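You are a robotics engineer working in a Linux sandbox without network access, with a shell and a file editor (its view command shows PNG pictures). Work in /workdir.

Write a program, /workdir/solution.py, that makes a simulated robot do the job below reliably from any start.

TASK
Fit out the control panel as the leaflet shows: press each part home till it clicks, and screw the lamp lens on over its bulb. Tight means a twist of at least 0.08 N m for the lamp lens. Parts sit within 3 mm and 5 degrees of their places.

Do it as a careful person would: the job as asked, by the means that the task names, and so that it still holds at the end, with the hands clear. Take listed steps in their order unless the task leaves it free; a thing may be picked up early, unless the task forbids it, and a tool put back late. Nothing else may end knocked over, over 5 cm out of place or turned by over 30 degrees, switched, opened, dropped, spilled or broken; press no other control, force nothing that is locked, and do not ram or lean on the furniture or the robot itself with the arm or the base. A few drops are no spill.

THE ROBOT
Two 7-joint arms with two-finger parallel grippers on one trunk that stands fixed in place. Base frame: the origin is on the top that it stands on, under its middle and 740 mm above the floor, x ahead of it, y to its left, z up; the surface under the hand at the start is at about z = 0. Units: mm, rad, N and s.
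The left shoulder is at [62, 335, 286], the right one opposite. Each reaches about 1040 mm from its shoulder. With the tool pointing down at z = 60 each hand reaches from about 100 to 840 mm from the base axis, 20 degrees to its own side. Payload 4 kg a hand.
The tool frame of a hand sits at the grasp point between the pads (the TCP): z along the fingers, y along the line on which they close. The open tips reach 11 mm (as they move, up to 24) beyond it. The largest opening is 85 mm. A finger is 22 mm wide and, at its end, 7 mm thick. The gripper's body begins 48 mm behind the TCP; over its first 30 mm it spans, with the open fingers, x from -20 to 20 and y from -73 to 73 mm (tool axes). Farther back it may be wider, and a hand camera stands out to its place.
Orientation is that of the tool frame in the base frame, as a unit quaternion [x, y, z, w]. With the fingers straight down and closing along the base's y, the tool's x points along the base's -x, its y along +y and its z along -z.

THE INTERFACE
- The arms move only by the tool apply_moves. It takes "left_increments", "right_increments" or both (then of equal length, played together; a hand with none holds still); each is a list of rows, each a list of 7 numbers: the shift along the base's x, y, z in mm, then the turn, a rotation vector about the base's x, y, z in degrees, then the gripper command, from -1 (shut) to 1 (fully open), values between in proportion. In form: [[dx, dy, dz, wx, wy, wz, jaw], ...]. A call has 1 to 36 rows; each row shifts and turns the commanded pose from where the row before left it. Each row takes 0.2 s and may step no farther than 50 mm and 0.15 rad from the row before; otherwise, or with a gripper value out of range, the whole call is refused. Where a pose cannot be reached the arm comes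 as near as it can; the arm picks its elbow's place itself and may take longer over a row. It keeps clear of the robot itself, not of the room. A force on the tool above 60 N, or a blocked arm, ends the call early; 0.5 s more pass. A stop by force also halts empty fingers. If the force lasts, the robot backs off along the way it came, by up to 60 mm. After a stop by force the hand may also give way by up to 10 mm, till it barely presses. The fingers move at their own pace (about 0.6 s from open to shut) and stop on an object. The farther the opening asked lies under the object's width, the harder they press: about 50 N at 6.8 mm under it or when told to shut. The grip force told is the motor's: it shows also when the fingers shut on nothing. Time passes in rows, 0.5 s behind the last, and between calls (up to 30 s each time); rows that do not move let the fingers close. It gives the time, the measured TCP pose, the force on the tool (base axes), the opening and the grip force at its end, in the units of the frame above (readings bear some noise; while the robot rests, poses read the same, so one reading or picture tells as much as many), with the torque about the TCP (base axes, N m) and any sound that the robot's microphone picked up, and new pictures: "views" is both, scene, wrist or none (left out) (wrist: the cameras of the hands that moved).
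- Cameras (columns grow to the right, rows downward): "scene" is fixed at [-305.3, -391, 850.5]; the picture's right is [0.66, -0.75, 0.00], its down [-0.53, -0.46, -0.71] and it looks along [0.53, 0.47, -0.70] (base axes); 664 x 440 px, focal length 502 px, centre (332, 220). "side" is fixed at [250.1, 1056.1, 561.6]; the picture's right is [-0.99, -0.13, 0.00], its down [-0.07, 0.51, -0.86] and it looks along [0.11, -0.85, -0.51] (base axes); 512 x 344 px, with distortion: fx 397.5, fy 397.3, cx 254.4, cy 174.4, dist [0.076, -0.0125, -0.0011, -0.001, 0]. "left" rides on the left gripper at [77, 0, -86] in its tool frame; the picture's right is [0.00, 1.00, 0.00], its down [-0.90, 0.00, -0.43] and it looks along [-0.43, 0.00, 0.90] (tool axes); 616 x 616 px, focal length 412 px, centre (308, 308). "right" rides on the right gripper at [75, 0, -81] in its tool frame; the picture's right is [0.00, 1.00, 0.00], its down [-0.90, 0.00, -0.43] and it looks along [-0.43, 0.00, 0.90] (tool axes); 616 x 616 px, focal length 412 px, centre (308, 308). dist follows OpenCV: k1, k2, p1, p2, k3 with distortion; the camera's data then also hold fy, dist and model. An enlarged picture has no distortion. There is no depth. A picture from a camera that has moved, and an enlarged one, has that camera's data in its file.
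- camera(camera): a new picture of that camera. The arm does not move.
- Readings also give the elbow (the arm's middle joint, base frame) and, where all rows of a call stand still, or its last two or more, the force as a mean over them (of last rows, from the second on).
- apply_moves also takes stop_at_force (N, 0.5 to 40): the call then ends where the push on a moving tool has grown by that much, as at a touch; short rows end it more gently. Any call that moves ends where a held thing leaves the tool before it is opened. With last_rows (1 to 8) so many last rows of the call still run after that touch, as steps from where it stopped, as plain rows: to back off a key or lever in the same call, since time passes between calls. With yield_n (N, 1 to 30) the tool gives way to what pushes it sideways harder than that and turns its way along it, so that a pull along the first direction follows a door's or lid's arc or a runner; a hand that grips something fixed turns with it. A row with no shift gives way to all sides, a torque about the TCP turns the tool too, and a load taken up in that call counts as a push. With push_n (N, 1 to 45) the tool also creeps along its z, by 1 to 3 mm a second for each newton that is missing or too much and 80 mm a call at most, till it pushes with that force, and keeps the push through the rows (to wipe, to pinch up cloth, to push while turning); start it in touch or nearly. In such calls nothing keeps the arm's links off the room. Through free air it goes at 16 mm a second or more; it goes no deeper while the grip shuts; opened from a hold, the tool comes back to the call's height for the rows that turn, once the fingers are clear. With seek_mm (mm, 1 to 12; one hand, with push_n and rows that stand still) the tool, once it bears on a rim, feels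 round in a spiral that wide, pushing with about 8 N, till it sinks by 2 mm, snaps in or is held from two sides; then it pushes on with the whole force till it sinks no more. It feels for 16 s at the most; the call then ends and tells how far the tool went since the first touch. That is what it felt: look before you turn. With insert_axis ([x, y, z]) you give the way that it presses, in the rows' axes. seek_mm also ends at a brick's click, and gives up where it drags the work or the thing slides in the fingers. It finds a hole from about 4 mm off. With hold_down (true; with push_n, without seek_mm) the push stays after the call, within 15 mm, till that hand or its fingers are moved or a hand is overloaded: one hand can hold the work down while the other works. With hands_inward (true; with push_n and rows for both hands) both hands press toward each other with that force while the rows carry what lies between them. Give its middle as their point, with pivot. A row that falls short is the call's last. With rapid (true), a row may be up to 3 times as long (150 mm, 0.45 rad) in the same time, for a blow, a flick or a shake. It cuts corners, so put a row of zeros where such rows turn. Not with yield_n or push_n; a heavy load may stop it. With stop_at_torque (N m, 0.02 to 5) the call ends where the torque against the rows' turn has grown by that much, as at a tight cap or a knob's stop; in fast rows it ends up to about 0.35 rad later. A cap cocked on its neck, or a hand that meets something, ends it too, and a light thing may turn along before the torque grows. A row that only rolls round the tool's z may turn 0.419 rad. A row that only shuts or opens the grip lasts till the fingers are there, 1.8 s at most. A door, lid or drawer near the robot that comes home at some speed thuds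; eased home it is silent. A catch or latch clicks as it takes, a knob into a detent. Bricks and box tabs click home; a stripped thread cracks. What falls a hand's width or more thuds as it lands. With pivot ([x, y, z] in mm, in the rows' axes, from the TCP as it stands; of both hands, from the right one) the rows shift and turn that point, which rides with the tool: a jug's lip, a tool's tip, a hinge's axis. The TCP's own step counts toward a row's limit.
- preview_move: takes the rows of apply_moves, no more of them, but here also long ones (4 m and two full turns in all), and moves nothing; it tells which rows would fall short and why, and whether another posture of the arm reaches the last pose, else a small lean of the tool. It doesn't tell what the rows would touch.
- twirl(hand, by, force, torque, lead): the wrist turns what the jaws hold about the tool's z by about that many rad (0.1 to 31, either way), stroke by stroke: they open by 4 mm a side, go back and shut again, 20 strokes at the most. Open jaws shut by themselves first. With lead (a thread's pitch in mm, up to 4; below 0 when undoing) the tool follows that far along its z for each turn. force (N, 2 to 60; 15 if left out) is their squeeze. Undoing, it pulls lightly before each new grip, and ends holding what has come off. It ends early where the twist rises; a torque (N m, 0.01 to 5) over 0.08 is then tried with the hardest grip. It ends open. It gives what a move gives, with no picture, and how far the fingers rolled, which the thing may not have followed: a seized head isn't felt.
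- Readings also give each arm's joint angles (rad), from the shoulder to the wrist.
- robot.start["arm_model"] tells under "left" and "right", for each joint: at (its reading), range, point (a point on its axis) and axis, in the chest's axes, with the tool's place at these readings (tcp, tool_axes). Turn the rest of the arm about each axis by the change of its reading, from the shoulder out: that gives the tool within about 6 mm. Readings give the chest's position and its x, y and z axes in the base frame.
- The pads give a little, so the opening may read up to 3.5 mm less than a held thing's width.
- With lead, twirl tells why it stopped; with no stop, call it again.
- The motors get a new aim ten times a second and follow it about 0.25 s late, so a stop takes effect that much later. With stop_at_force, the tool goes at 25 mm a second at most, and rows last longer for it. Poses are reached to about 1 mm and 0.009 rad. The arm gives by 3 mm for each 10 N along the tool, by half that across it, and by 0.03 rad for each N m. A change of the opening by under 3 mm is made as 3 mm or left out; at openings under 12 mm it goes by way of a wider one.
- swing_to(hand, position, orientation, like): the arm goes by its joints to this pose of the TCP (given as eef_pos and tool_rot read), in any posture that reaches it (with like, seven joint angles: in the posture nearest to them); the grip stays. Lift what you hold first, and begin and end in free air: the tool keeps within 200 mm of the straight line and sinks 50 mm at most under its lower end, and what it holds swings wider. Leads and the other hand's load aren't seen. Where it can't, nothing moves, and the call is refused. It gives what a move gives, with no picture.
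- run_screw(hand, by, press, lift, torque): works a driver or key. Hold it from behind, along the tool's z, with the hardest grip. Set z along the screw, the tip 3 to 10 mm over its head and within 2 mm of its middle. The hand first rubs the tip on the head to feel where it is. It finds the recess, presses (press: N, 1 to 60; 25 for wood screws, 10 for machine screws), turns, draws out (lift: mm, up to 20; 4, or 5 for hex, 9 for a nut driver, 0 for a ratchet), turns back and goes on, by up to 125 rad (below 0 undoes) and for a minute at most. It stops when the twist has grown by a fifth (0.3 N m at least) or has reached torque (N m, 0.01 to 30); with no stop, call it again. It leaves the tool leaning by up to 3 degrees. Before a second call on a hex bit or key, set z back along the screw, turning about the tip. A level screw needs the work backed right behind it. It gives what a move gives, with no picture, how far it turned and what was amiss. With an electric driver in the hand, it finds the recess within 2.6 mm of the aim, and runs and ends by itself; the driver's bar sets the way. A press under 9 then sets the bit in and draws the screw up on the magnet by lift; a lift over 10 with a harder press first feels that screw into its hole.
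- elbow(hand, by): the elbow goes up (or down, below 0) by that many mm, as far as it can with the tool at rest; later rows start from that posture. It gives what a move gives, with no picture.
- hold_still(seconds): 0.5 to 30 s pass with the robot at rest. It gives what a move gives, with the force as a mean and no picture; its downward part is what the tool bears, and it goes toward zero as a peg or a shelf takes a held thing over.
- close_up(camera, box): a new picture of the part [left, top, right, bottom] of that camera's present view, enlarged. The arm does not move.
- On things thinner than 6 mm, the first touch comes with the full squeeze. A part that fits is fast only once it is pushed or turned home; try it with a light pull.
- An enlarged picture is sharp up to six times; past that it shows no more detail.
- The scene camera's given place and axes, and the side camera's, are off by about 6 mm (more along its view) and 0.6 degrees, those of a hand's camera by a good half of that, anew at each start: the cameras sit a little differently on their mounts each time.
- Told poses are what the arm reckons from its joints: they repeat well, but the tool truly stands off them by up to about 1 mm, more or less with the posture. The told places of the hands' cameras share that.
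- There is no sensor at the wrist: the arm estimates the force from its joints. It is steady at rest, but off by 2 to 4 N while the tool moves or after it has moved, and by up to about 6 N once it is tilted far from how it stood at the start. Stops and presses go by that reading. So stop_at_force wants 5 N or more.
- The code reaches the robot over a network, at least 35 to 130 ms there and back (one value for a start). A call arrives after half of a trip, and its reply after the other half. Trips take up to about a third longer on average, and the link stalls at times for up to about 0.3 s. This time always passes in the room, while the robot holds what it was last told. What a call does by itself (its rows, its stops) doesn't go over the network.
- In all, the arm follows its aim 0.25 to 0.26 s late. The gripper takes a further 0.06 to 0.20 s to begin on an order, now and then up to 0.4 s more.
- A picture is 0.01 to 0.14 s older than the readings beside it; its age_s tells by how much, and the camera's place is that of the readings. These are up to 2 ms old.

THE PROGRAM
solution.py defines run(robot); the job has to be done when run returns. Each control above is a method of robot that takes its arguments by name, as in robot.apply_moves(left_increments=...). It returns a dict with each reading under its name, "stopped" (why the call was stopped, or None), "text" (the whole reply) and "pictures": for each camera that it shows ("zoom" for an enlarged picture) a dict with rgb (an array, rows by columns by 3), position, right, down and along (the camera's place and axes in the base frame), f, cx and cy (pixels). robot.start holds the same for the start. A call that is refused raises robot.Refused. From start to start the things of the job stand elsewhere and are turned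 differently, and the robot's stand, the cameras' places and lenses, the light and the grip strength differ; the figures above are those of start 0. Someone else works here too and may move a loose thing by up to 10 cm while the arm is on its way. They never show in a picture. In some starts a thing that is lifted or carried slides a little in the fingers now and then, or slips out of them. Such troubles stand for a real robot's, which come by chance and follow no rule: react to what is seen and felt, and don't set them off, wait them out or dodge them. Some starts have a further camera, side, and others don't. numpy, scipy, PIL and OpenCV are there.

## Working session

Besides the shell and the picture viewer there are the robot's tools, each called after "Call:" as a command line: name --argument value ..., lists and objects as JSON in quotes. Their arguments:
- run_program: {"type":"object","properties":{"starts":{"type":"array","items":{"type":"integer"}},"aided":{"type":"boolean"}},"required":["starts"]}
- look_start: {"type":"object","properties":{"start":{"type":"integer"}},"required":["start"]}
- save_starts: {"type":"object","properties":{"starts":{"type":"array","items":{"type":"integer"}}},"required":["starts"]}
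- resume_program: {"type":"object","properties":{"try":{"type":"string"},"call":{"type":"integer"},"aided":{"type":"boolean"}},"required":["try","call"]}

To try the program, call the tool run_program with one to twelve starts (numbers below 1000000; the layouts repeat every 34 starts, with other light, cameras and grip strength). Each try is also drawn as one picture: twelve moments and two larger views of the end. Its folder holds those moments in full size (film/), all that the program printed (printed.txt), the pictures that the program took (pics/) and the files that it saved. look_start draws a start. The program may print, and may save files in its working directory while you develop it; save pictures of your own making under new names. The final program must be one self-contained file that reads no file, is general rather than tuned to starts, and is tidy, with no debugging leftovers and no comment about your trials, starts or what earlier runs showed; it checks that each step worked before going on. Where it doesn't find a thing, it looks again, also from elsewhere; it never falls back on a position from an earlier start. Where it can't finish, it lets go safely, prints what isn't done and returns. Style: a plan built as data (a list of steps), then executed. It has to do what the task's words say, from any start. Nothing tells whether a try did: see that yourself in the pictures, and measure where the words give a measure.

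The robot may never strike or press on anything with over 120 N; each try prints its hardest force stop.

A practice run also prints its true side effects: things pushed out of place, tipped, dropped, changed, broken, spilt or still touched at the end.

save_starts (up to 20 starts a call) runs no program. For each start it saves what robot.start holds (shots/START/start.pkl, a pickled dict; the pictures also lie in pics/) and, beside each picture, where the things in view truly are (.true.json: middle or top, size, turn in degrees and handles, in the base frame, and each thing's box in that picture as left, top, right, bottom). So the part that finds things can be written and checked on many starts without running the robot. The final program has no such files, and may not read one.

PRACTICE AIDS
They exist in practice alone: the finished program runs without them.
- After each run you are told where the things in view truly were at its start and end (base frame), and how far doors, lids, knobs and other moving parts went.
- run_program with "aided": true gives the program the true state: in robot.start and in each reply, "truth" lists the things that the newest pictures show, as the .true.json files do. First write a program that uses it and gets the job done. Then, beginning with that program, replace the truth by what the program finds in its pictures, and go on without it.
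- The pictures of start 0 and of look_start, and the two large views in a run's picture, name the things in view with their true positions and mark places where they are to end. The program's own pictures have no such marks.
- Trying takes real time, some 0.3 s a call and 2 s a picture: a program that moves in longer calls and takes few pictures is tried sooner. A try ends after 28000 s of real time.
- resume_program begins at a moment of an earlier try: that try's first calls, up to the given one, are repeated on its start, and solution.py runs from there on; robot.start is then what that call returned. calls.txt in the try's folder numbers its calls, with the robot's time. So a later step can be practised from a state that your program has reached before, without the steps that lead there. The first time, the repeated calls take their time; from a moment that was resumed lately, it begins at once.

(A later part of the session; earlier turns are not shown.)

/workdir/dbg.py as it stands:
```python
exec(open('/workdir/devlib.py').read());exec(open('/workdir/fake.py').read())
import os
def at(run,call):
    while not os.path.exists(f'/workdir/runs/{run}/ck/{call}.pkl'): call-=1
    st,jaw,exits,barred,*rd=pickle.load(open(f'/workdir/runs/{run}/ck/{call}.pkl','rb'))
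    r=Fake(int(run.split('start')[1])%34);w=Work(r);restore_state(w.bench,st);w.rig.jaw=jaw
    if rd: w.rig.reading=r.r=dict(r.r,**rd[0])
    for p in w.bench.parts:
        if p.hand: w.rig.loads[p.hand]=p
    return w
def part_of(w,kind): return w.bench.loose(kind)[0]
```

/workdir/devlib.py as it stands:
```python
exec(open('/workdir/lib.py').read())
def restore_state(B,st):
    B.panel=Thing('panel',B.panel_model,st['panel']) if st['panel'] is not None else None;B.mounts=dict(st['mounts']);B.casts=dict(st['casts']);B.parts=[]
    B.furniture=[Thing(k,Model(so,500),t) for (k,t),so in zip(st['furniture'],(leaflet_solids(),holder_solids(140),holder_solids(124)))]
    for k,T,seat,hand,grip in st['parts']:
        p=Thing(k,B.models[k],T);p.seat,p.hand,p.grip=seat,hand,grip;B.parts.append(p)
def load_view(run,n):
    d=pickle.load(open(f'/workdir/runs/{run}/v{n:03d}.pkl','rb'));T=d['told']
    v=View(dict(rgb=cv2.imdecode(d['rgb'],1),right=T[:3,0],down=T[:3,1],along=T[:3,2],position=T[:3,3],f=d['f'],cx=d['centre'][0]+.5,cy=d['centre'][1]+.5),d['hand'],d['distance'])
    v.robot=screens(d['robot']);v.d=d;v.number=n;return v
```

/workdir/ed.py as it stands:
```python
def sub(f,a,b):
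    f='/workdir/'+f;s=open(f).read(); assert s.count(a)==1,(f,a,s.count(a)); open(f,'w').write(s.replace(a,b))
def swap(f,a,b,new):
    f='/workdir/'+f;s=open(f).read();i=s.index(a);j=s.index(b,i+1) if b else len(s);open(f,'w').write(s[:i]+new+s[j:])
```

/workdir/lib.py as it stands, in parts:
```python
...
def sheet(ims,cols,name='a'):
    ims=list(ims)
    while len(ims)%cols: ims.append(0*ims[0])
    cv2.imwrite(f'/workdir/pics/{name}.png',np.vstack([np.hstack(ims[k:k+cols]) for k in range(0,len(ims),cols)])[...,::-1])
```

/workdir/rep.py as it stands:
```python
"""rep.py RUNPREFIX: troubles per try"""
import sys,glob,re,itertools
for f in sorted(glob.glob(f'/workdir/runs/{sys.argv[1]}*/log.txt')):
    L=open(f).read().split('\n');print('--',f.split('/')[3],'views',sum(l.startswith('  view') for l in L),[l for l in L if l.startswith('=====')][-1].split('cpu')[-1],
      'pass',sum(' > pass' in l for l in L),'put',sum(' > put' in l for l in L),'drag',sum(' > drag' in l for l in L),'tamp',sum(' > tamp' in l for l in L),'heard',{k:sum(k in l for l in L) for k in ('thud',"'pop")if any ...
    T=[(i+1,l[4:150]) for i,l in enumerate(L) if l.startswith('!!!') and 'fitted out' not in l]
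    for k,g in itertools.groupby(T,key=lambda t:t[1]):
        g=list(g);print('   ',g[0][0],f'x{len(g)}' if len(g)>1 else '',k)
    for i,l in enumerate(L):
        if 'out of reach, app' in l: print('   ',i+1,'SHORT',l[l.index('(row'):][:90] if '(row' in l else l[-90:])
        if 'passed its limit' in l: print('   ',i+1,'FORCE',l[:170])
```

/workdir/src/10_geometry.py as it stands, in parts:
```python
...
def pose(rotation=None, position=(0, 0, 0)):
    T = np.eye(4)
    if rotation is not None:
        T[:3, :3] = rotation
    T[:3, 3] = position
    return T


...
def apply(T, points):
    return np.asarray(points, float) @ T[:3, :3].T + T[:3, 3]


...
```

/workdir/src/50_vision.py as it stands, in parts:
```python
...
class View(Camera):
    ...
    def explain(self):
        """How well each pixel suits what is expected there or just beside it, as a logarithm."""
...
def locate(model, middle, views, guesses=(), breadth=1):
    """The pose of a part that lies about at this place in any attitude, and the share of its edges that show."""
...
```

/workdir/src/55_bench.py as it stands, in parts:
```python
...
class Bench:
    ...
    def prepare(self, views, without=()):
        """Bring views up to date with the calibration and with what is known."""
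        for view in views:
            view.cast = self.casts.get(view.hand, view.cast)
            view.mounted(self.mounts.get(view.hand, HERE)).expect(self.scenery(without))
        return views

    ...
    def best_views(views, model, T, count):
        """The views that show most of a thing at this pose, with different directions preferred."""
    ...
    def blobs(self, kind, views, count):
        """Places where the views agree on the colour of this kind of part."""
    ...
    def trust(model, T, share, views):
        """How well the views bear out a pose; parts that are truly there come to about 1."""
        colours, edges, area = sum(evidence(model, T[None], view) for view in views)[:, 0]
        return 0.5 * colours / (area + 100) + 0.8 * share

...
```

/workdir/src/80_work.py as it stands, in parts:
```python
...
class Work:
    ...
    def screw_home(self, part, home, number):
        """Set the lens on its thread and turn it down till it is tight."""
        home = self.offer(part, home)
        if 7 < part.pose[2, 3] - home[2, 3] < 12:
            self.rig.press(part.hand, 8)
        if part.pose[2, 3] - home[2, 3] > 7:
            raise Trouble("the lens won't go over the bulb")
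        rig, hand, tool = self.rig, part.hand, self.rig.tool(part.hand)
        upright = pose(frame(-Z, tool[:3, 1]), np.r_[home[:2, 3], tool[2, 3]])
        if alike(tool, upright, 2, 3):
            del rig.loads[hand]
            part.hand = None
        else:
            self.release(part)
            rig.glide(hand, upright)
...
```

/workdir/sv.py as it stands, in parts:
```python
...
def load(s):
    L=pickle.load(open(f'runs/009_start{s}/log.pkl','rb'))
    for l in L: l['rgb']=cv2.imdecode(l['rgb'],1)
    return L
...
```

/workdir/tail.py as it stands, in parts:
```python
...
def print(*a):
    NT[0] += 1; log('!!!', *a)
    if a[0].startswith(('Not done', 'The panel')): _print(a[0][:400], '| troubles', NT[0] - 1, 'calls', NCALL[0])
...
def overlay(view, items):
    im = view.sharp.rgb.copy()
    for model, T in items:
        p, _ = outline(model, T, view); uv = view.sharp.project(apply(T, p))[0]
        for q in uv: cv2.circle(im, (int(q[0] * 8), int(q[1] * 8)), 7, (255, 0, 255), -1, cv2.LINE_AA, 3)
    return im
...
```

Call:
run_program --starts '[11,13,9,12,14,15,16,17]' --aided true

```text
start 11: the program ran to its end; ended at 1388 s after 737 calls; force stops 0; side effects: none; picture: runs/020_start11/film.png
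truly, at the start (base frame, mm): porcelain fuse middle [301.0, 342.0, 27.0], turned 99.0 degrees; porcelain fuse middle [251.0, 479.0, 12.0], turned 75.0 degrees; porcelain fuse middle [124.0, 81.0, 12.0], turned -107.0 degrees; link plug middle [341.0, 270.0, 7.0], turned -103.0 degrees; link plug middle [367.0, 364.0, 7.0], turned -62.0 degrees; blue relay middle [133.0, -52.0, 11.0], turned -100.0 degrees; blue relay middle [281.0, -108.0, 28.0], turned 0.0 degrees; blue relay middle [393.0, -293.0, 11.0], turned 33.0 degrees; brake timer middle [151.0, -213.0, 22.0], turned -14.0 degrees; pilot bulb middle [270.0, -458.0, 7.0], turned 162.0 degrees; lamp lens middle [49.0, 206.0, 15.0], turned -147.0 degrees; green button head middle [68.0, -247.0, 8.0], turned 15.0 degrees; black button head middle [399.0, -166.0, 8.0], turned -51.0 degrees; red button head middle [40.0, -150.0, 12.0], turned 84.0 degrees; leaflet middle [543.0, -6.0, 133.0], turned -94.0 degrees; relay holder middle [280.0, -280.0, 9.0], turned -90.0 degrees
truly, at the end (base frame, mm): porcelain fuse middle [338.0, 51.0, 35.0], turned 90.0 degrees; porcelain fuse middle [338.0, 103.0, 35.0], turned 90.0 degrees; porcelain fuse middle [338.0, 155.0, 35.0], turned 90.0 degrees; link plug middle [338.0, -88.0, 31.0], turned 90.0 degrees; link plug middle [338.0, -18.0, 30.0], turned 90.0 degrees; blue relay middle [260.0, 155.0, 40.0], turned -90.0 degrees; blue relay middle [260.0, 43.0, 40.0], turned 90.0 degrees; blue relay middle [260.0, 99.0, 40.0], turned -90.0 degrees; brake timer middle [260.0, -54.0, 47.0], turned -90.0 degrees; pilot bulb middle [194.0, 152.0, 42.0], turned -140.0 degrees; lamp lens middle [194.0, 152.0, 46.0], turned -78.0 degrees; green button head middle [194.0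, 72.0, 38.0], turned 134.0 degrees; black button head middle [194.0, -8.0, 38.0], turned 9.0 degrees; red button head middle [194.0, -88.0, 42.0], turned 114.0 degrees; fuse holder middle [236.0, 340.0, 9.0], turned -90.0 degrees; relay holder middle [280.0, -280.0, 9.0], turned -90.0 degrees
The panel is fitted out. | troubles 2 calls 734

start 13: the program ran to its end; ended at 1182 s after 602 calls; force stops 0; side effects: none; picture: runs/020_start13/film.png
truly, at the start (base frame, mm): porcelain fuse middle [90.0, 134.0, 12.0], turned -129.0 degrees; porcelain fuse middle [205.0, 491.0, 12.0], turned 168.0 degrees; porcelain fuse middle [338.0, 497.0, 12.0], turned 72.0 degrees; link plug middle [425.0, 202.0, 19.0], turned 165.0 degrees; link plug middle [278.0, 208.0, 7.0], turned 163.0 degrees; blue relay middle [239.0, -175.0, 11.0], turned 6.0 degrees; blue relay middle [343.0, 1.0, 32.0], turned -90.0 degrees; blue relay middle [413.0, -228.0, 11.0], turned -111.0 degrees; brake timer middle [120.0, 3.0, 22.0], turned 147.0 degrees; pilot bulb middle [182.0, -152.0, 7.0], turned 34.0 degrees; lamp lens middle [168.0, 154.0, 15.0], turned 169.0 degrees; green button head middle [155.0, -63.0, 8.0], turned -178.0 degrees; black button head middle [268.0, -415.0, 8.0], turned 124.0 degrees; red button head middle [43.0, -90.0, 12.0], turned 149.0 degrees; leaflet middle [558.0, 9.0, 133.0], turned -90.0 degrees; relay holder middle [330.0, -280.0, 9.0], turned -90.0 degrees
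truly, at the end (base frame, mm): porcelain fuse middle [388.0, 51.0, 35.0], turned 90.0 degrees; porcelain fuse middle [388.0, 155.0, 35.0], turned 90.0 degrees; porcelain fuse middle [388.0, 103.0, 35.0], turned 90.0 degrees; link plug middle [388.0, -18.0, 30.0], turned 90.0 degrees; link plug middle [388.0, -88.0, 30.0], turned -90.0 degrees; blue relay middle [310.0, 155.0, 40.0], turned -90.0 degrees; blue relay middle [310.0, 43.0, 40.0], turned -90.0 degrees; blue relay middle [310.0, 99.0, 40.0], turned -90.0 degrees; brake timer middle [310.0, -54.0, 47.0], turned -90.0 degrees; pilot bulb middle [244.0, 152.0, 42.0], turned -120.0 degrees; lamp lens middle [244.0, 152.0, 46.0], turned -161.0 degrees; green button head middle [244.0, 72.0, 38.0], turned -149.0 degrees; black button head middle [244.0, -8.0, 38.0], turned -146.0 degrees; red button head middle [244.0, -88.0, 42.0], turned -121.0 degrees; fuse holder middle [285.0, 340.0, 9.0], turned -90.0 degrees; relay holder middle [329.0, -280.0, 9.0], turned -90.0 degrees
The panel is fitted out. | troubles 1 calls 602

start 9: the program ran to its end; ended at 1525 s after 813 calls; force stops 0; side effects: none; picture: runs/020_start9/film.png
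truly, at the start (base frame, mm): porcelain fuse middle [148.0, 269.0, 12.0], turned -130.0 degrees; porcelain fuse middle [331.0, 279.0, 12.0], turned -92.0 degrees; porcelain fuse middle [457.0, 199.0, 14.0], turned -22.0 degrees; link plug middle [160.0, 155.0, 7.0], turned 166.0 degrees; link plug middle [429.0, 445.0, 7.0], turned 75.0 degrees; blue relay middle [150.0, 7.0, 11.0], turned -96.0 degrees; blue relay middle [129.0, -66.0, 11.0], turned 81.0 degrees; blue relay middle [181.0, -59.0, 11.0], turned 76.0 degrees; brake timer middle [154.0, -295.0, 22.0], turned -104.0 degrees; pilot bulb middle [106.0, -168.0, 7.0], turned 74.0 degrees; lamp lens middle [52.0, 429.0, 15.0], turned 96.0 degrees; green button head middle [215.0, -177.0, 8.0], turned 85.0 degrees; black button head middle [440.0, -184.0, 8.0], turned -142.0 degrees; red button head middle [571.0, -256.0, 12.0], turned -65.0 degrees; leaflet middle [604.0, 141.0, 133.0], turned -87.0 degrees; relay holder middle [330.0, -230.0, 9.0], turned -90.0 degrees
truly, at the end (base frame, mm): porcelain fuse middle [388.0, 153.0, 35.0], turned 90.0 degrees; porcelain fuse middle [388.0, 205.0, 35.0], turned 90.0 degrees; porcelain fuse middle [388.0, 101.0, 35.0], turned 90.0 degrees; link plug middle [388.0, 32.0, 30.0], turned 90.0 degrees; link plug middle [388.0, -38.0, 30.0], turned 90.0 degrees; blue relay middle [310.0, 149.0, 40.0], turned -90.0 degrees; blue relay middle [310.0, 93.0, 40.0], turned -90.0 degrees; blue relay middle [310.0, 205.0, 40.0], turned -90.0 degrees; brake timer middle [310.0, -4.0, 47.0], turned -90.0 degrees; lamp lens middle [244.0, 202.0, 46.0], turned 112.0 degrees; green button head middle [244.0, 122.0, 38.0], turned 116.0 degrees; black button head middle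 [244.0, 42.0, 38.0], turned -82.0 degrees; red button head middle [244.0, -38.0, 42.0], turned -64.0 degrees; fuse holder middle [285.0, 390.0, 9.0], turned -90.0 degrees; leaflet middle [569.0, -850.0, 133.0], turned -90.0 degrees
The panel is fitted out. | troubles 0 calls 801

start 12: the program ran to its end; ended at 1327 s after 723 calls; force stops 0; side effects: none; picture: runs/020_start12/film.png
truly, at the start (base frame, mm): porcelain fuse middle [373.0, 405.0, 12.0], turned 143.0 degrees; porcelain fuse middle [383.0, 173.0, 14.0], turned 103.0 degrees; porcelain fuse middle [162.0, 44.0, 12.0], turned -131.0 degrees; link plug middle [180.0, 219.0, 7.0], turned -96.0 degrees; link plug middle [484.0, 259.0, 7.0], turned -130.0 degrees; blue relay middle [320.0, -53.0, 19.0], turned -46.0 degrees; blue relay middle [388.0, -464.0, 11.0], turned 171.0 degrees; blue relay middle [287.0, -470.0, 11.0], turned -132.0 degrees; brake timer middle [434.0, -69.0, 37.0], turned -29.0 degrees; pilot bulb middle [49.0, -249.0, 7.0], turned 129.0 degrees; lamp lens middle [143.0, 294.0, 15.0], turned -60.0 degrees; green button head middle [119.0, -167.0, 8.0], turned 118.0 degrees; black button head middle [116.0, -231.0, 8.0], turned 75.0 degrees; red button head middle [362.0, -210.0, 12.0], turned 13.0 degrees; relay holder middle [330.0, -330.0, 9.0], turned -90.0 degrees; leaflet middle [621.0, -6.0, 133.0], turned -91.0 degrees
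truly, at the end (base frame, mm): porcelain fuse middle [388.0, 1.0, 35.0], turned 90.0 degrees; porcelain fuse middle [388.0, 53.0, 35.0], turned 90.0 degrees; porcelain fuse middle [388.0, 105.0, 35.0], turned 90.0 degrees; link plug middle [388.0, -138.0, 30.0], turned 90.0 degrees; link plug middle [388.0, -68.0, 30.0], turned 90.0 degrees; blue relay middle [310.0, 105.0, 40.0], turned 90.0 degrees; blue relay middle [310.0, 49.0, 40.0], turned -90.0 degrees; blue relay middle [310.0, -7.0, 40.0], turned -90.0 degrees; brake timer middle [310.0, -104.0, 47.0], turned -90.0 degrees; pilot bulb middle [244.0, 102.0, 42.0], turned -139.0 degrees; lamp lens middle [244.0, 102.0, 46.0], turned -177.0 degrees; green button head middle [244.0, 22.0, 38.0], turned 147.0 degrees; black button head middle [244.0, -58.0, 38.0], turned 104.0 degrees; red button head middle [244.0, -138.0, 42.0], turned 101.0 degrees; relay holder middle [330.0, -330.0, 9.0], turned -90.0 degrees; fuse holder middle [285.0, 290.0, 9.0], turned -90.0 degrees
The panel is fitted out. | troubles 4 calls 723

start 14: the program ran to its end; ended at 1320 s after 713 calls; force stops 0; side effects: none; picture: runs/020_start14/film.png
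truly, at the start (base frame, mm): porcelain fuse middle [77.0, 113.0, 12.0], turned -112.0 degrees; porcelain fuse middle [361.0, 322.0, 12.0], turned 15.0 degrees; porcelain fuse middle [416.0, 188.0, 12.0], turned -18.0 degrees; link plug middle [243.0, 260.0, 7.0], turned 172.0 degrees; link plug middle [147.0, 184.0, 7.0], turned 150.0 degrees; blue relay middle [425.0, -478.0, 11.0], turned -121.0 degrees; blue relay middle [451.0, -419.0, 11.0], turned -86.0 degrees; blue relay middle [414.0, -201.0, 15.0], turned -77.0 degrees; brake timer middle [273.0, -589.0, 22.0], turned 123.0 degrees; pilot bulb middle [187.0, -366.0, 7.0], turned -176.0 degrees; lamp lens middle [430.0, 117.0, 15.0], turned 153.0 degrees; black button head middle [421.0, -566.0, 8.0], turned 40.0 degrees; red button head middle [69.0, -418.0, 12.0], turned -46.0 degrees; leaflet middle [584.0, -85.0, 133.0], turned -93.0 degrees; relay holder middle [330.0, -430.0, 9.0], turned -90.0 degrees
truly, at the end (base frame, mm): porcelain fuse middle [388.0, -47.0, 35.0], turned 90.0 degrees; porcelain fuse middle [388.0, -99.0, 35.0], turned 90.0 degrees; porcelain fuse middle [388.0, 5.0, 35.0], turned 90.0 degrees; link plug middle [388.0, -168.0, 31.0], turned 90.0 degrees; link plug middle [388.0, -238.0, 30.0], turned 90.0 degrees; blue relay middle [310.0, 5.0, 40.0], turned -90.0 degrees; blue relay middle [310.0, -51.0, 40.0], turned -90.0 degrees; blue relay middle [310.0, -107.0, 40.0], turned 90.0 degrees; brake timer middle [310.0, -204.0, 47.0], turned -90.0 degrees; pilot bulb middle [244.0, 2.0, 42.0], turned 169.0 degrees; lamp lens middle [244.0, 2.0, 46.0], turned -178.0 degrees; green button head middle [244.0, -78.0, 38.0], turned -83.0 degrees; black button head middle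 [244.0, -158.0, 38.0], turned 161.0 degrees; red button head middle [244.0, -238.0, 42.0], turned 41.0 degrees; relay holder middle [330.0, -430.0, 9.0], turned -90.0 degrees; leaflet middle [579.0, 820.0, 133.0], turned -90.0 degrees
The panel is fitted out. | troubles 2 calls 707

start 15: the program ran to its end; ended at 1212 s after 638 calls; force stops 0; side effects: none; picture: runs/020_start15/film.png
truly, at the start (base frame, mm): porcelain fuse middle [180.0, 284.0, 12.0], turned -34.0 degrees; porcelain fuse middle [156.0, 206.0, 12.0], turned -78.0 degrees; porcelain fuse middle [309.0, 270.0, 12.0], turned 56.0 degrees; link plug middle [322.0, 523.0, 7.0], turned 82.0 degrees; link plug middle [167.0, 493.0, 7.0], turned 103.0 degrees; blue relay middle [175.0, 23.0, 11.0], turned 144.0 degrees; blue relay middle [158.0, -140.0, 11.0], turned 78.0 degrees; blue relay middle [207.0, -361.0, 11.0], turned 160.0 degrees; brake timer middle [545.0, -304.0, 22.0], turned -143.0 degrees; pilot bulb middle [431.0, -241.0, 7.0], turned 96.0 degrees; lamp lens middle [512.0, 232.0, 15.0], turned -98.0 degrees; green button head middle [222.0, -268.0, 8.0], turned 47.0 degrees; black button head middle [63.0, -251.0, 8.0], turned 158.0 degrees; red button head middle [212.0, -204.0, 12.0], turned -8.0 degrees; leaflet middle [599.0, -25.0, 133.0], turned -85.0 degrees; fuse holder middle [285.0, 390.0, 9.0], turned -90.0 degrees
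truly, at the end (base frame, mm): porcelain fuse middle [388.0, 101.0, 35.0], turned 90.0 degrees; porcelain fuse middle [388.0, 205.0, 35.0], turned -90.0 degrees; porcelain fuse middle [388.0, 153.0, 35.0], turned 90.0 degrees; link plug middle [388.0, 32.0, 31.0], turned 90.0 degrees; link plug middle [388.0, -38.0, 31.0], turned 90.0 degrees; blue relay middle [310.0, 205.0, 40.0], turned -90.0 degrees; blue relay middle [310.0, 149.0, 40.0], turned -90.0 degrees; blue relay middle [310.0, 93.0, 40.0], turned 90.0 degrees; brake timer middle [310.0, -4.0, 47.0], turned -90.0 degrees; pilot bulb middle [244.0, 202.0, 42.0], turned -180.0 degrees; lamp lens middle [244.0, 202.0, 46.0], turned -173.0 degrees; green button head middle [244.0, 122.0, 38.0], turned 88.0 degrees; black button head middle [244.0, 42.0, 38.0], turned 132.0 degrees; red button head middle [244.0, -38.0, 42.0], turned -8.0 degrees; fuse holder middle [285.0, 390.0, 9.0], turned -90.0 degrees
The panel is fitted out. | troubles 0 calls 633

start 16: the program ran to its end; ended at 1154 s after 587 calls; force stops 0; side effects: none; picture: runs/020_start16/film.png
truly, at the start (base frame, mm): porcelain fuse middle [530.0, 361.0, 12.0], turned -89.0 degrees; porcelain fuse middle [-8.0, 198.0, 12.0], turned 127.0 degrees; porcelain fuse middle [266.0, 525.0, 12.0], turned -24.0 degrees; link plug middle [377.0, 516.0, 7.0], turned -79.0 degrees; link plug middle [215.0, 258.0, 15.0], turned 0.0 degrees; blue relay middle [307.0, -96.0, 19.0], turned -90.0 degrees; blue relay middle [145.0, -274.0, 11.0], turned 117.0 degrees; blue relay middle [388.0, -92.0, 26.0], turned 51.0 degrees; brake timer middle [491.0, -274.0, 22.0], turned -58.0 degrees; pilot bulb middle [229.0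, -398.0, 7.0], turned 68.0 degrees; lamp lens middle [343.0, 271.0, 15.0], turned 165.0 degrees; green button head middle [504.0, -188.0, 8.0], turned 105.0 degrees; black button head middle [229.0, -188.0, 8.0], turned -45.0 degrees; red button head middle [153.0, -2.0, 12.0], turned 120.0 degrees; leaflet middle [561.0, 76.0, 133.0], turned -91.0 degrees; relay holder middle [366.0, -201.0, 9.0], turned -92.0 degrees
truly, at the end (base frame, mm): porcelain fuse middle [388.0, 205.0, 35.0], turned 90.0 degrees; porcelain fuse middle [388.0, 101.0, 35.0], turned 90.0 degrees; porcelain fuse middle [388.0, 153.0, 35.0], turned 90.0 degrees; link plug middle [388.0, -38.0, 30.0], turned -90.0 degrees; link plug middle [388.0, 32.0, 30.0], turned 90.0 degrees; blue relay middle [310.0, 149.0, 40.0], turned -90.0 degrees; blue relay middle [310.0, 206.0, 41.0], turned 90.0 degrees; blue relay middle [310.0, 93.0, 40.0], turned 90.0 degrees; brake timer middle [310.0, -4.0, 47.0], turned -90.0 degrees; lamp lens middle [244.0, 202.0, 46.0], turned -176.0 degrees; black button head middle [244.0, 42.0, 38.0], turned -15.0 degrees; red button head middle [244.0, -38.0, 42.0], turned 180.0 degrees; fuse holder middle [285.0, 390.0, 9.0], turned -90.0 degrees
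The panel is fitted out. | troubles 1 calls 585

start 17: the program ran to its end; ended at 1123 s after 597 calls; force stops 0; side effects: none; picture: runs/020_start17/film.png
truly, at the start (base frame, mm): porcelain fuse middle [309.0, 172.0, 12.0], turned 145.0 degrees; porcelain fuse middle [132.0, 59.0, 12.0], turned -167.0 degrees; porcelain fuse middle [419.0, 369.0, 12.0], turned 22.0 degrees; link plug middle [182.0, 434.0, 7.0], turned 2.0 degrees; link plug middle [455.0, 62.0, 7.0], turned -103.0 degrees; blue relay middle [217.0, -282.0, 11.0], turned 33.0 degrees; blue relay middle [158.0, -108.0, 11.0], turned 116.0 degrees; blue relay middle [150.0, -391.0, 11.0], turned -35.0 degrees; brake timer middle [467.0, -453.0, 22.0], turned 100.0 degrees; pilot bulb middle [309.0, -214.0, 7.0], turned -13.0 degrees; lamp lens middle [383.0, 241.0, 15.0], turned -72.0 degrees; green button head middle [82.0, -100.0, 8.0], turned 6.0 degrees; black button head middle [437.0, -336.0, 8.0], turned 96.0 degrees; red button head middle [43.0, -177.0, 12.0], turned 120.0 degrees; leaflet middle [593.0, -95.0, 133.0], turned -93.0 degrees; relay holder middle [330.0, -330.0, 9.0], turned -90.0 degrees
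truly, at the end (base frame, mm): porcelain fuse middle [388.0, 105.0, 35.0], turned 90.0 degrees; porcelain fuse middle [388.0, 1.0, 35.0], turned 90.0 degrees; porcelain fuse middle [388.0, 53.0, 35.0], turned 90.0 degrees; link plug middle [388.0, -138.0, 30.0], turned 90.0 degrees; link plug middle [388.0, -68.0, 30.0], turned 90.0 degrees; blue relay middle [310.0, 49.0, 40.0], turned -90.0 degrees; blue relay middle [310.0, 105.0, 40.0], turned -90.0 degrees; blue relay middle [310.0, -7.0, 40.0], turned -90.0 degrees; brake timer middle [310.0, -104.0, 47.0], turned -90.0 degrees; pilot bulb middle [244.0, 102.0, 42.0], turned -120.0 degrees; lamp lens middle [244.0, 102.0, 46.0], turned 174.0 degrees; green button head middle [244.0, 22.0, 38.0], turned 65.0 degrees; black button head middle [244.0, -58.0, 38.0], turned -174.0 degrees; red button head middle [244.0, -138.0, 42.0], turned 119.0 degrees; relay holder middle [330.0, -330.0, 9.0], turned -90.0 degrees; fuse holder middle [222.0, 294.0, 9.0], turned -88.0 degrees
The panel is fitted out. | troubles 1 calls 594
```

```bash
cd /workdir; python3 rep.py 020 | cut -c1-190; grep -E '!!!|LOSE' dry/11/log.txt | uniq -c | head -5 | cut -c1-150; grep find_parts runs/019_start11/log.txt | grep -o "v[0-9-]* \|MISSING.*" | head -6; python3 - <<'E'
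import json,glob,pickle
for f in glob.glob('/workdir/shots/17/**/*.true.json',recursive=True):
    d=json.load(open(f));d=d if isinstance(d,list) else d.get('things',d)
    print(f[-22:],[(t['name'],t.get('centre') or t.get('middle')) for t in d if 'holder' in t['name']])
E
```

```text
-- 020_start11 views 98  114 call 732 pass 12 put 5 drag 0 tamp 0 heard {}
    216  press in fuse 1 of 3: the fuse has left the left hand
    302  press in fuse 2 of 3: the fuse has left the left hand
-- 020_start12 views 100  136 call 721 pass 11 put 3 drag 0 tamp 0 heard {}
    196  press in fuse 1 of 3: the fuse has left the left hand
    338  press in fuse 3 of 3: the left hand met something on its way to the fuse
    466  press in relay 2 of 3: the relay has left the right hand
    573  press in the bulb: the right hand finds no way to [  -0. -190.   92.]
-- 020_start13 views 75  99 call 599 pass 10 put 2 drag 0 tamp 0 heard {}
    517  screw on the lens: the lens isn't where it was
-- 020_start14 views 91  107 call 705 pass 13 put 3 drag 0 tamp 0 heard {}
    341  press in fuse 3 of 3: the fuse has shifted in the fingers
    643  screw on the lens: the lens won't go over the bulb
-- 020_start15 views 86  100 call 630 pass 11 put 0 drag 0 tamp 0 heard {}
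-- 020_start16 views 70  92 call 583 pass 11 put 2 drag 0 tamp 0 heard {}
    246  press in fuse 3 of 3: the right hand finds no way to [ -8. 198.  94.]
-- 020_start17 views 76  90 call 592 pass 11 put 0 drag 0 tamp 0 heard {}
    233  press in fuse 3 of 3: the right hand closed to 0 mm, not on the fuse as planned
-- 020_start9 views 124  140 call 799 pass 12 put 2 drag 0 tamp 0 heard {}
      8 !!! press in fuse 3 of 3: no fuse is to be seen
      8 !!! press in relay 3 of 3: no relay is to be seen
      8 !!! press in the green button: no green button is to be seen
      8 !!! press in fuse 3 of 3: no fuse is to be seen
      8 !!! press in relay 3 of 3: no relay is to be seen
v1-18 
MISSING ['relay', 'green button']
v19-24 
MISSING ['fuse', 'relay', 'green button']
v25-35 
MISSING []
ics/000_side.true.json [('relay holder', [330.0, -330.0, 9.0])]
cs/000_scene.true.json [('relay holder', [330.0, -330.0, 9.0])]
cs/000_right.true.json [('relay holder', [330.0, -330.0, 9.0])]
ics/000_left.true.json [('relay holder', [330.0, -330.0, 9.0])]
```

```bash
cd /workdir && python3 - <<'E'
import pickle,glob,numpy as np
for f in sorted(glob.glob('runs/020_start17/v*.pkl'))[:14]:
    t=[t['centre'] for t in pickle.load(open(f,'rb'))['truth'] if t['name']=='fuse holder']
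    if t: print(f[-8:],t);break
E
for a in "11 216 16" "12 196 10" "12 466 10" "12 338 6" "14 643 8"; do set -- $a; echo "--- $1"; sed -n "$(($2-$3)),$(($2))p" runs/020_start$1/log.txt | cut -c1-165; done
```

```text
v001.pkl [[222.0, 294.0, 9.0]]
--- 11
  [218 400s] apply right d[0. 0. 0.] n1 jaw24  -> [338.2 -86.   56.9] F[-2. -1. -0.] w23.5/0  
  [219 401s] apply right d[ 0.  0. 15.] n3 jaw24 {'stop_at_force': 25} -> [338.5 -87.1  70.1] F[-1.  0. -3.] w23.5/0  
  [220 402s] apply right d[-0.3  1.1 49.2] n2 jaw24  -> [337.6 -86.3 119. ] F[ 2. -0. -0.] w23.5/0  
===== press in fuse 1 of 3 cpu 57 call 220
 > pick_up fuse [252. 484.  13.] None
  [221 404s] apply left d[0. 0. 0.] n1 jaw70  -> [399.2 349.  162.9] F[ 1.  0. -2.] w70.0/0  
  [222 408s] swing left   -> [196.7 535.7 169.6] F[ 1.  0. -1.] w70.0/0  
  [223 411s] swing left   -> [251.8 480.2  93.2] F[-0.  0. -2.] w70.0/0  
  view 45 left [252. 484.  13.]
  inspect fuse v[45] trust 1.31 share 0.84 moved [-0.2  0.3 -2. ] turned 1.9 TRUTH off [-0.1  0.5 -0.1] tilt 99/100 
  [226 414s] apply left d[0.2 3.1 0. ] n1 jaw70  -> [250.9 483.7  93.1] F[-0. -1. -2.] w70.0/0  
  [227 417s] apply left d[ -1.9 -11.4 -68.9] n14 jaw70 {'stop_at_force': 9} -> [249.8 471.5  24.1] F[ 0. -1. -1.] w70.0/0  
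  [228 419s] apply left d[0. 0. 0.] n1 jaw0  -> [250.1 472.   24.4] F[ 0. -0. -1.] w54.1/48  
  grasp fuse left w54 merit 0.65 fits False slant 10 None
  [229 420s] apply left d[ 0.6  2.4 14.8] n3 jaw0 {'stop_at_force': 25} -> [250.5 475.1  39.5] F[ 1. -1. -2.] w54.1/48  
  [230 421s] apply left d[ 2.5  8.  53.7] n2 jaw0  -> [252.8 482.3  93.7] F[-0.  0. -1.] w27.5/3 stopped in row 2 (left hand): the held thing left the tool; the comm
!!! press in fuse 1 of 3: the fuse has left the left hand
--- 12
  inspect fuse v[31] trust 1.32 share 0.85 moved [-0.3 -0.7  0.5] turned 1.3 TRUTH off [ 0.4 -0.9  0. ] tilt 99/100 
  [186 346s] apply left d[-0.5 -2.5  0.2] n1 jaw70  -> [155.6  35.6  94. ] F[-0. -1.  1.] w69.5/0  
  [187 348s] apply left d[0. 0. 0.] n1 jaw63  -> [155.6  36.1  93.6] F[-0. -1.  1.] w62.6/0  
  [188 351s] apply left d[  7.7   8.2 -68.8] n14 jaw63 {'stop_at_force': 9} -> [162.6  44.5  25.4] F[0. 0. 1.] w62.6/0  
  [189 352s] apply left d[0. 0. 0.] n1 jaw0  -> [162.6  44.5  25.4] F[0. 1. 2.] w54.0/49  
  grasp fuse left w54 merit 0.68 fits False slant 9 None
  [190 354s] apply left d[-1.5 -1.6 14.8] n3 jaw0 {'stop_at_force': 25} -> [161.2  42.7  40.6] F[1. 1. 0.] w54.0/48  
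  [191 355s] apply left d[-5.7 -5.6 53.4] n2 jaw0  -> [155.2  37.   93.8] F[-0.  2. -0.] w54.0/49  
 > pass_over fuse [151.  32.  80.] left
  [192 357s] apply left d[ 174.8 -262.    21.2] n9 jaw0  -> [ 277.6 -144.   108.4] F[ 0.  2. -1.] w0.0/35 stopped in row 7 (left hand): the held thing left the tool;
!!! press in fuse 1 of 3: the fuse has left the left hand
--- 12
  [439 764s] swing right   -> [ 291.4 -470.4   98.2] F[-1.  1. -0.] w57.6/0  
  view 70 right [ 281. -475.    9.]
  inspect relay v[70] trust 1.34 share 0.96 moved [ 1.4 -0.6  1. ] turned 3.0 TRUTH off [-0.1 -0.5  0.1] tilt 90/90 
  [442 767s] apply right d[-5.4 -1.3 -1.1] n1 jaw58  -> [ 286.2 -471.1   97. ] F[ 1.  1. -0.] w57.6/0  
  [443 768s] apply right d[0. 0. 0.] n1 jaw44  -> [ 286.1 -471.1   97. ] F[ 1.  1. -0.] w43.6/0  
  [444 771s] apply right d[ -0.2  -0.6 -70. ] n15 jaw44 {'stop_at_force': 9} -> [ 285.3 -471.5   26.2] F[-1.  1.  1.] w43.6/0  
  [445 773s] apply right d[0. 0. 0.] n1 jaw0  -> [ 286.  -471.6   26.7] F[-1.  1.  1.] w28.1/49  
  grasp relay right w28 merit 0.96 fits False slant 0 None
  [446 774s] apply right d[ 0.  0. 15.] n3 jaw0 {'stop_at_force': 25} -> [ 286.1 -471.6   42.2] F[-2.  0. -1.] w28.1/48  
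  [447 775s] apply right d[ 0.1  0.  54.8] n2 jaw0  -> [ 286.8 -471.1   96.4] F[-1.  0. -0.] w0.0/36 stopped in row 2 (right hand): the held thing left the tool; the
!!! press in relay 2 of 3: the relay has left the right hand
--- 12
  view 58 left [370. 409.  11.]
  inspect fuse v[58] trust 1.35 share 0.90 moved [-0.4  0.8 -1. ] turned 1.0 TRUTH off [ 1.3  1.  -0.1] tilt 98/100 
  [333 592s] apply left d[0.8 2.3 2. ] n1 jaw70  -> [372.  407.5  95.8] F[-0.  2. -1.] w69.8/0  
  [334 593s] apply left d[0. 0. 0.] n1 jaw60  -> [372.1 407.5  95.7] F[ 0.  2. -1.] w60.1/0  
  [335 597s] apply left d[  8.1  -5.9 -70.1] n15 jaw60 {'stop_at_force': 9} -> [379.4 401.9  31.3] F[0. 0. 1.] w60.1/0 stopped in row 15 (left hand): TOUCH; the comm
  grasp fuse left w54 merit 0.65 fits False slant 9 RAISED
!!! press in fuse 3 of 3: the left hand met something on its way to the fuse
--- 14
  [597 1059s] swing left   -> [244.7   1.2 141.7] F[-2. -2.  1.] w28.8/57  
  [598 1060s] apply left d[  0.3   0.5 -48.4] n2 jaw0  -> [245.3   2.2  92.8] F[-1. -0.  2.] w28.8/57  
  view 82 left [245.   2.  55.]
  inspect_held lens v[82] trust 1.12 share 0.90 moved [ 0.2 -0.1 -0.1] turned 1.1 TRUTH off [ 0.4  0.9 -1.8] tilt 1/0 
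  aim lens shift [-0.2 -0.1 -0.2] tool [244.7   1.5  54.2] slant 1
  [601 1062s] apply left d[-0.5 -0.7 -7.4] n1 jaw0  -> [244.8   1.2  84.8] F[-1.  1.  3.] w28.8/57  
  [602 1066s] apply left d[ -0.1   0.3 -33.6] n17 jaw0 {'stop_at_force': 10} -> [245.4   1.9  61.9] F[-1. -0.  3.] w28.8/56 stopped in row 15 (left hand): TOUCH; the
  [603 1068s] apply left d[0. 0. 0.] n8 jaw0 {'push_n': 8} -> [245.1   2.   61.6] F[-2.  1.  8.] w28.8/57  
!!! screw on the lens: the lens won't go over the bulb
```

```bash
cd /workdir && python3 - <<'E'
from ed import *
sub('src/80_work.py','''        if part.pose[2, 3] - home[2, 3] > 7:
''','''        if part.pose[2, 3] - home[2, 3] > 8.7:
''')
E
grep -E "find_parts|LOSE|=====" runs/020_start9/log.txt | head -14 | cut -c1-520; for a in "12 573 8" "16 246 6"; do set -- $a; echo "--- $1"; sed -n "$(($2-$3)),$(($2+8))p" runs/020_start$1/log.txt | cut -c1-125; done
```

```text
===== survey the bench cpu 4 call 0
  find_parts v1-18 30s lens [ 52. 429.  15.] 0.00; link plug [160. 159.   7.] 1.32; link plug [433. 444.   7.] 1.29; relay [182. -52.  12.] 1.15; relay [149.   1.  12.] 1.14; red button [ 569. -258.   14.] 0.00; relay [129. -60.  11.] 1.09; fuse [330. 273.  11.] 1.24; fuse [144. 265.  12.] 1.23; fuse [461. 197.  12.] 1.18; timer [ 152. -297.   23.] 0.79 MISSING ['bulb', 'green button', 'black button']
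  find_parts v19-24 4s green button [ 212. -178.    7.] 0.00; black button [ 438. -186.    7.] 0.00 MISSING ['bulb']
  find_parts v25-35 4s  MISSING ['bulb']
  find_parts v36-53 5s  MISSING ['bulb']
  find_parts v54-71 3s bulb [ 104. -172.    9.] 0.00 MISSING []
===== press in link plug 1 of 2 cpu 84 call 264
===== press in link plug 2 of 2 cpu 86 call 302
===== press in fuse 1 of 3 cpu 89 call 340
===== press in fuse 2 of 3 cpu 92 call 375
===== press in fuse 3 of 3 cpu 96 call 415
===== press in the timer cpu 108 call 460
===== press in relay 1 of 3 cpu 113 call 501
===== press in relay 2 of 3 cpu 117 call 556
--- 12
  [537 913s] apply left d[-184.7 -171.6  -23.1] n8 jaw32  -> [ 125.4 -179.   103.2] F[-2.  0. -1.] w31.7/0  
  [538 914s] apply left d[0. 0. 0.] n1 jaw85  -> [ 126.7 -178.7  103.5] F[-1.  0. -1.] w85.3/0  
  view 82 left [  50. -253.    6.]
  inspect bulb v[82] trust 1.25 share 0.93 moved [ 2.3 -0.4  1.4] turned 8.7 TRUTH off [ 0.4 -0.8  0.1] tilt 89/90 
  [541 917s] apply right d[0. 0. 0.] n1 jaw58  -> [ 400.2 -350.5  164.5] F[-0.  2.  1.] w58.0/0  
  [542 920s] swing left   -> [474.1 143.9 207. ] F[-0.  1.  1.] w85.3/0  
  [543 922s] swing left   -> [329.1 559.6 340.1] F[-1.  1. -0.] w85.3/0  
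  [544 925s] apply left d[ 0.9  0.4 -0.1] n1 jaw85  -> [330.7 559.8 340. ] F[-1.  1. -0.] w85.3/0  
!!! press in the bulb: the right hand finds no way to [  -0. -190.   92.]
 > pick_up bulb [  52. -253.    7.] None
  [546 932s] apply left d[-1.1 -0.2  0.1] n1 jaw85  -> [329.8 560.3 339.8] F[-0.  1. -0.] w85.3/0  
  [547 936s] swing right   -> [ 390.6 -340.7  249.7] F[-1. -0. -0.] w58.0/0  
  [548 938s] swing right   -> [ 186.7 -112.   216. ] F[0. 1. 1.] w58.0/0  
  [549 939s] swing right   -> [-111.  -113.6  282.4] F[-0.  2. -0.] w58.0/0  
  [550 942s] swing right   -> [  61.4 -161.5  169.8] F[-1.  0. -2.] w58.0/0  
  [551 945s] swing right   -> [   0.2 -189.7   91.9] F[-1.  1. -1.] w58.0/0  
  view 83 right [  52. -253.    7.]
--- 16
  [233 429s] apply right d[ 0.5 -0.7 59.1] n2 jaw28  -> [387.1 152.8 135.2] F[ 1. -1. -2.] w27.6/0  
===== press in fuse 3 of 3 cpu 54 call 233
 > pick_up fuse [-11. 202.  11.] None
  [234 430s] apply right d[0. 0. 0.] n1 jaw70  -> [387.6 152.7 135.4] F[ 1. -1. -2.] w69.6/0  
  [235 435s] swing left   -> [329.8 560.1 339.6] F[ 0. -0.  1.] w62.8/0  
  [236 436s] apply left d[ 0.2 -0.1  0.4] n1 jaw63  -> [329.7 560.1 339.7] F[-1.  0. -1.] w62.8/0  
!!! press in fuse 3 of 3: the right hand finds no way to [ -8. 198.  94.]
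 > pick_up fuse [-11. 202.  11.] None
  [238 444s] swing right   -> [352.6 346.6 194.2] F[-1.  1. -3.] w69.6/0  
  [239 448s] swing right   -> [135.9 172.8 170.5] F[ 0.  1. -2.] w69.6/0  
  [240 449s] swing right   -> [  2.9 182.1  93.6] F[-0.  0. -1.] w69.6/0  
  view 37 right [-11. 202.  11.]
  inspect fuse v[37] trust 1.30 share 0.80 moved [-0.7  0.5 -0.5] turned 3.1 TRUTH off [-0.4 -0.2 -0.1] tilt 100/100 
  [243 453s] apply right d[  7.3 -10.4  -1.8] n2 jaw70  -> [ 10.3 172.6  92.2] F[ 0.  0. -2.] w69.6/0  
  [244 457s] apply right d[-14.1  18.8 -67.2] n15 jaw70 {'stop_at_force': 9} -> [ -3.2 191.5  24.4] F[-1.  0. -1.] w69.6/0  
```

```bash
cd /workdir && cat > t_a.py <<'E'
exec(open('/workdir/dbg.py').read())
w=at('020_start9',150);B=w.bench;m=B.models['bulb'];ims=[]
for rng in (range(1,19),range(25,36),range(36,54)):
    V=[load_view('020_start9',n) for n in rng];B.prepare(V)
    for v in V:v.explain()
    print('blobs',np.array(B.blobs('bulb',V,4)).round().tolist())
    place=np.array([106,-168,7.]);near=B.best_views(V,m,pose(None,place-m.middle),4)
    if near:
        T,s=locate(m,place,near);print([v.number for v in near],apply(T,m.middle),s,B.trust(m,T,s,near))
        ims+=[overlay(v,[(m,T)],3,(place,40),200) for v in near]
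sheet(ims,6)
E
python3 t_a.py
```

```text
blobs [[103.0, -167.0, 10.0], [115.0, -159.0, 23.0], [241.0, 204.0, 36.0], [328.0, 92.0, 36.0]]
[7, 15, 16, 17] [ 103.46 -171.48    8.96] 0.42715317 0.714803
blobs [[103.0, -171.0, 10.0], [115.0, -163.0, 23.0], [292.0, 196.0, 23.0], [241.0, 204.0, 36.0]]
[31, 32, 33, 30] [ 103.6  -171.77    7.99] 0.3763383 0.69329953
blobs [[107.0, -167.0, 10.0], [119.0, -159.0, 23.0], [413.0, 263.0, 10.0], [288.0, 160.0, 23.0]]
[50, 49, 46, 45] [ 103.81 -172.09    8.7 ] 0.5157452 0.84444475
```

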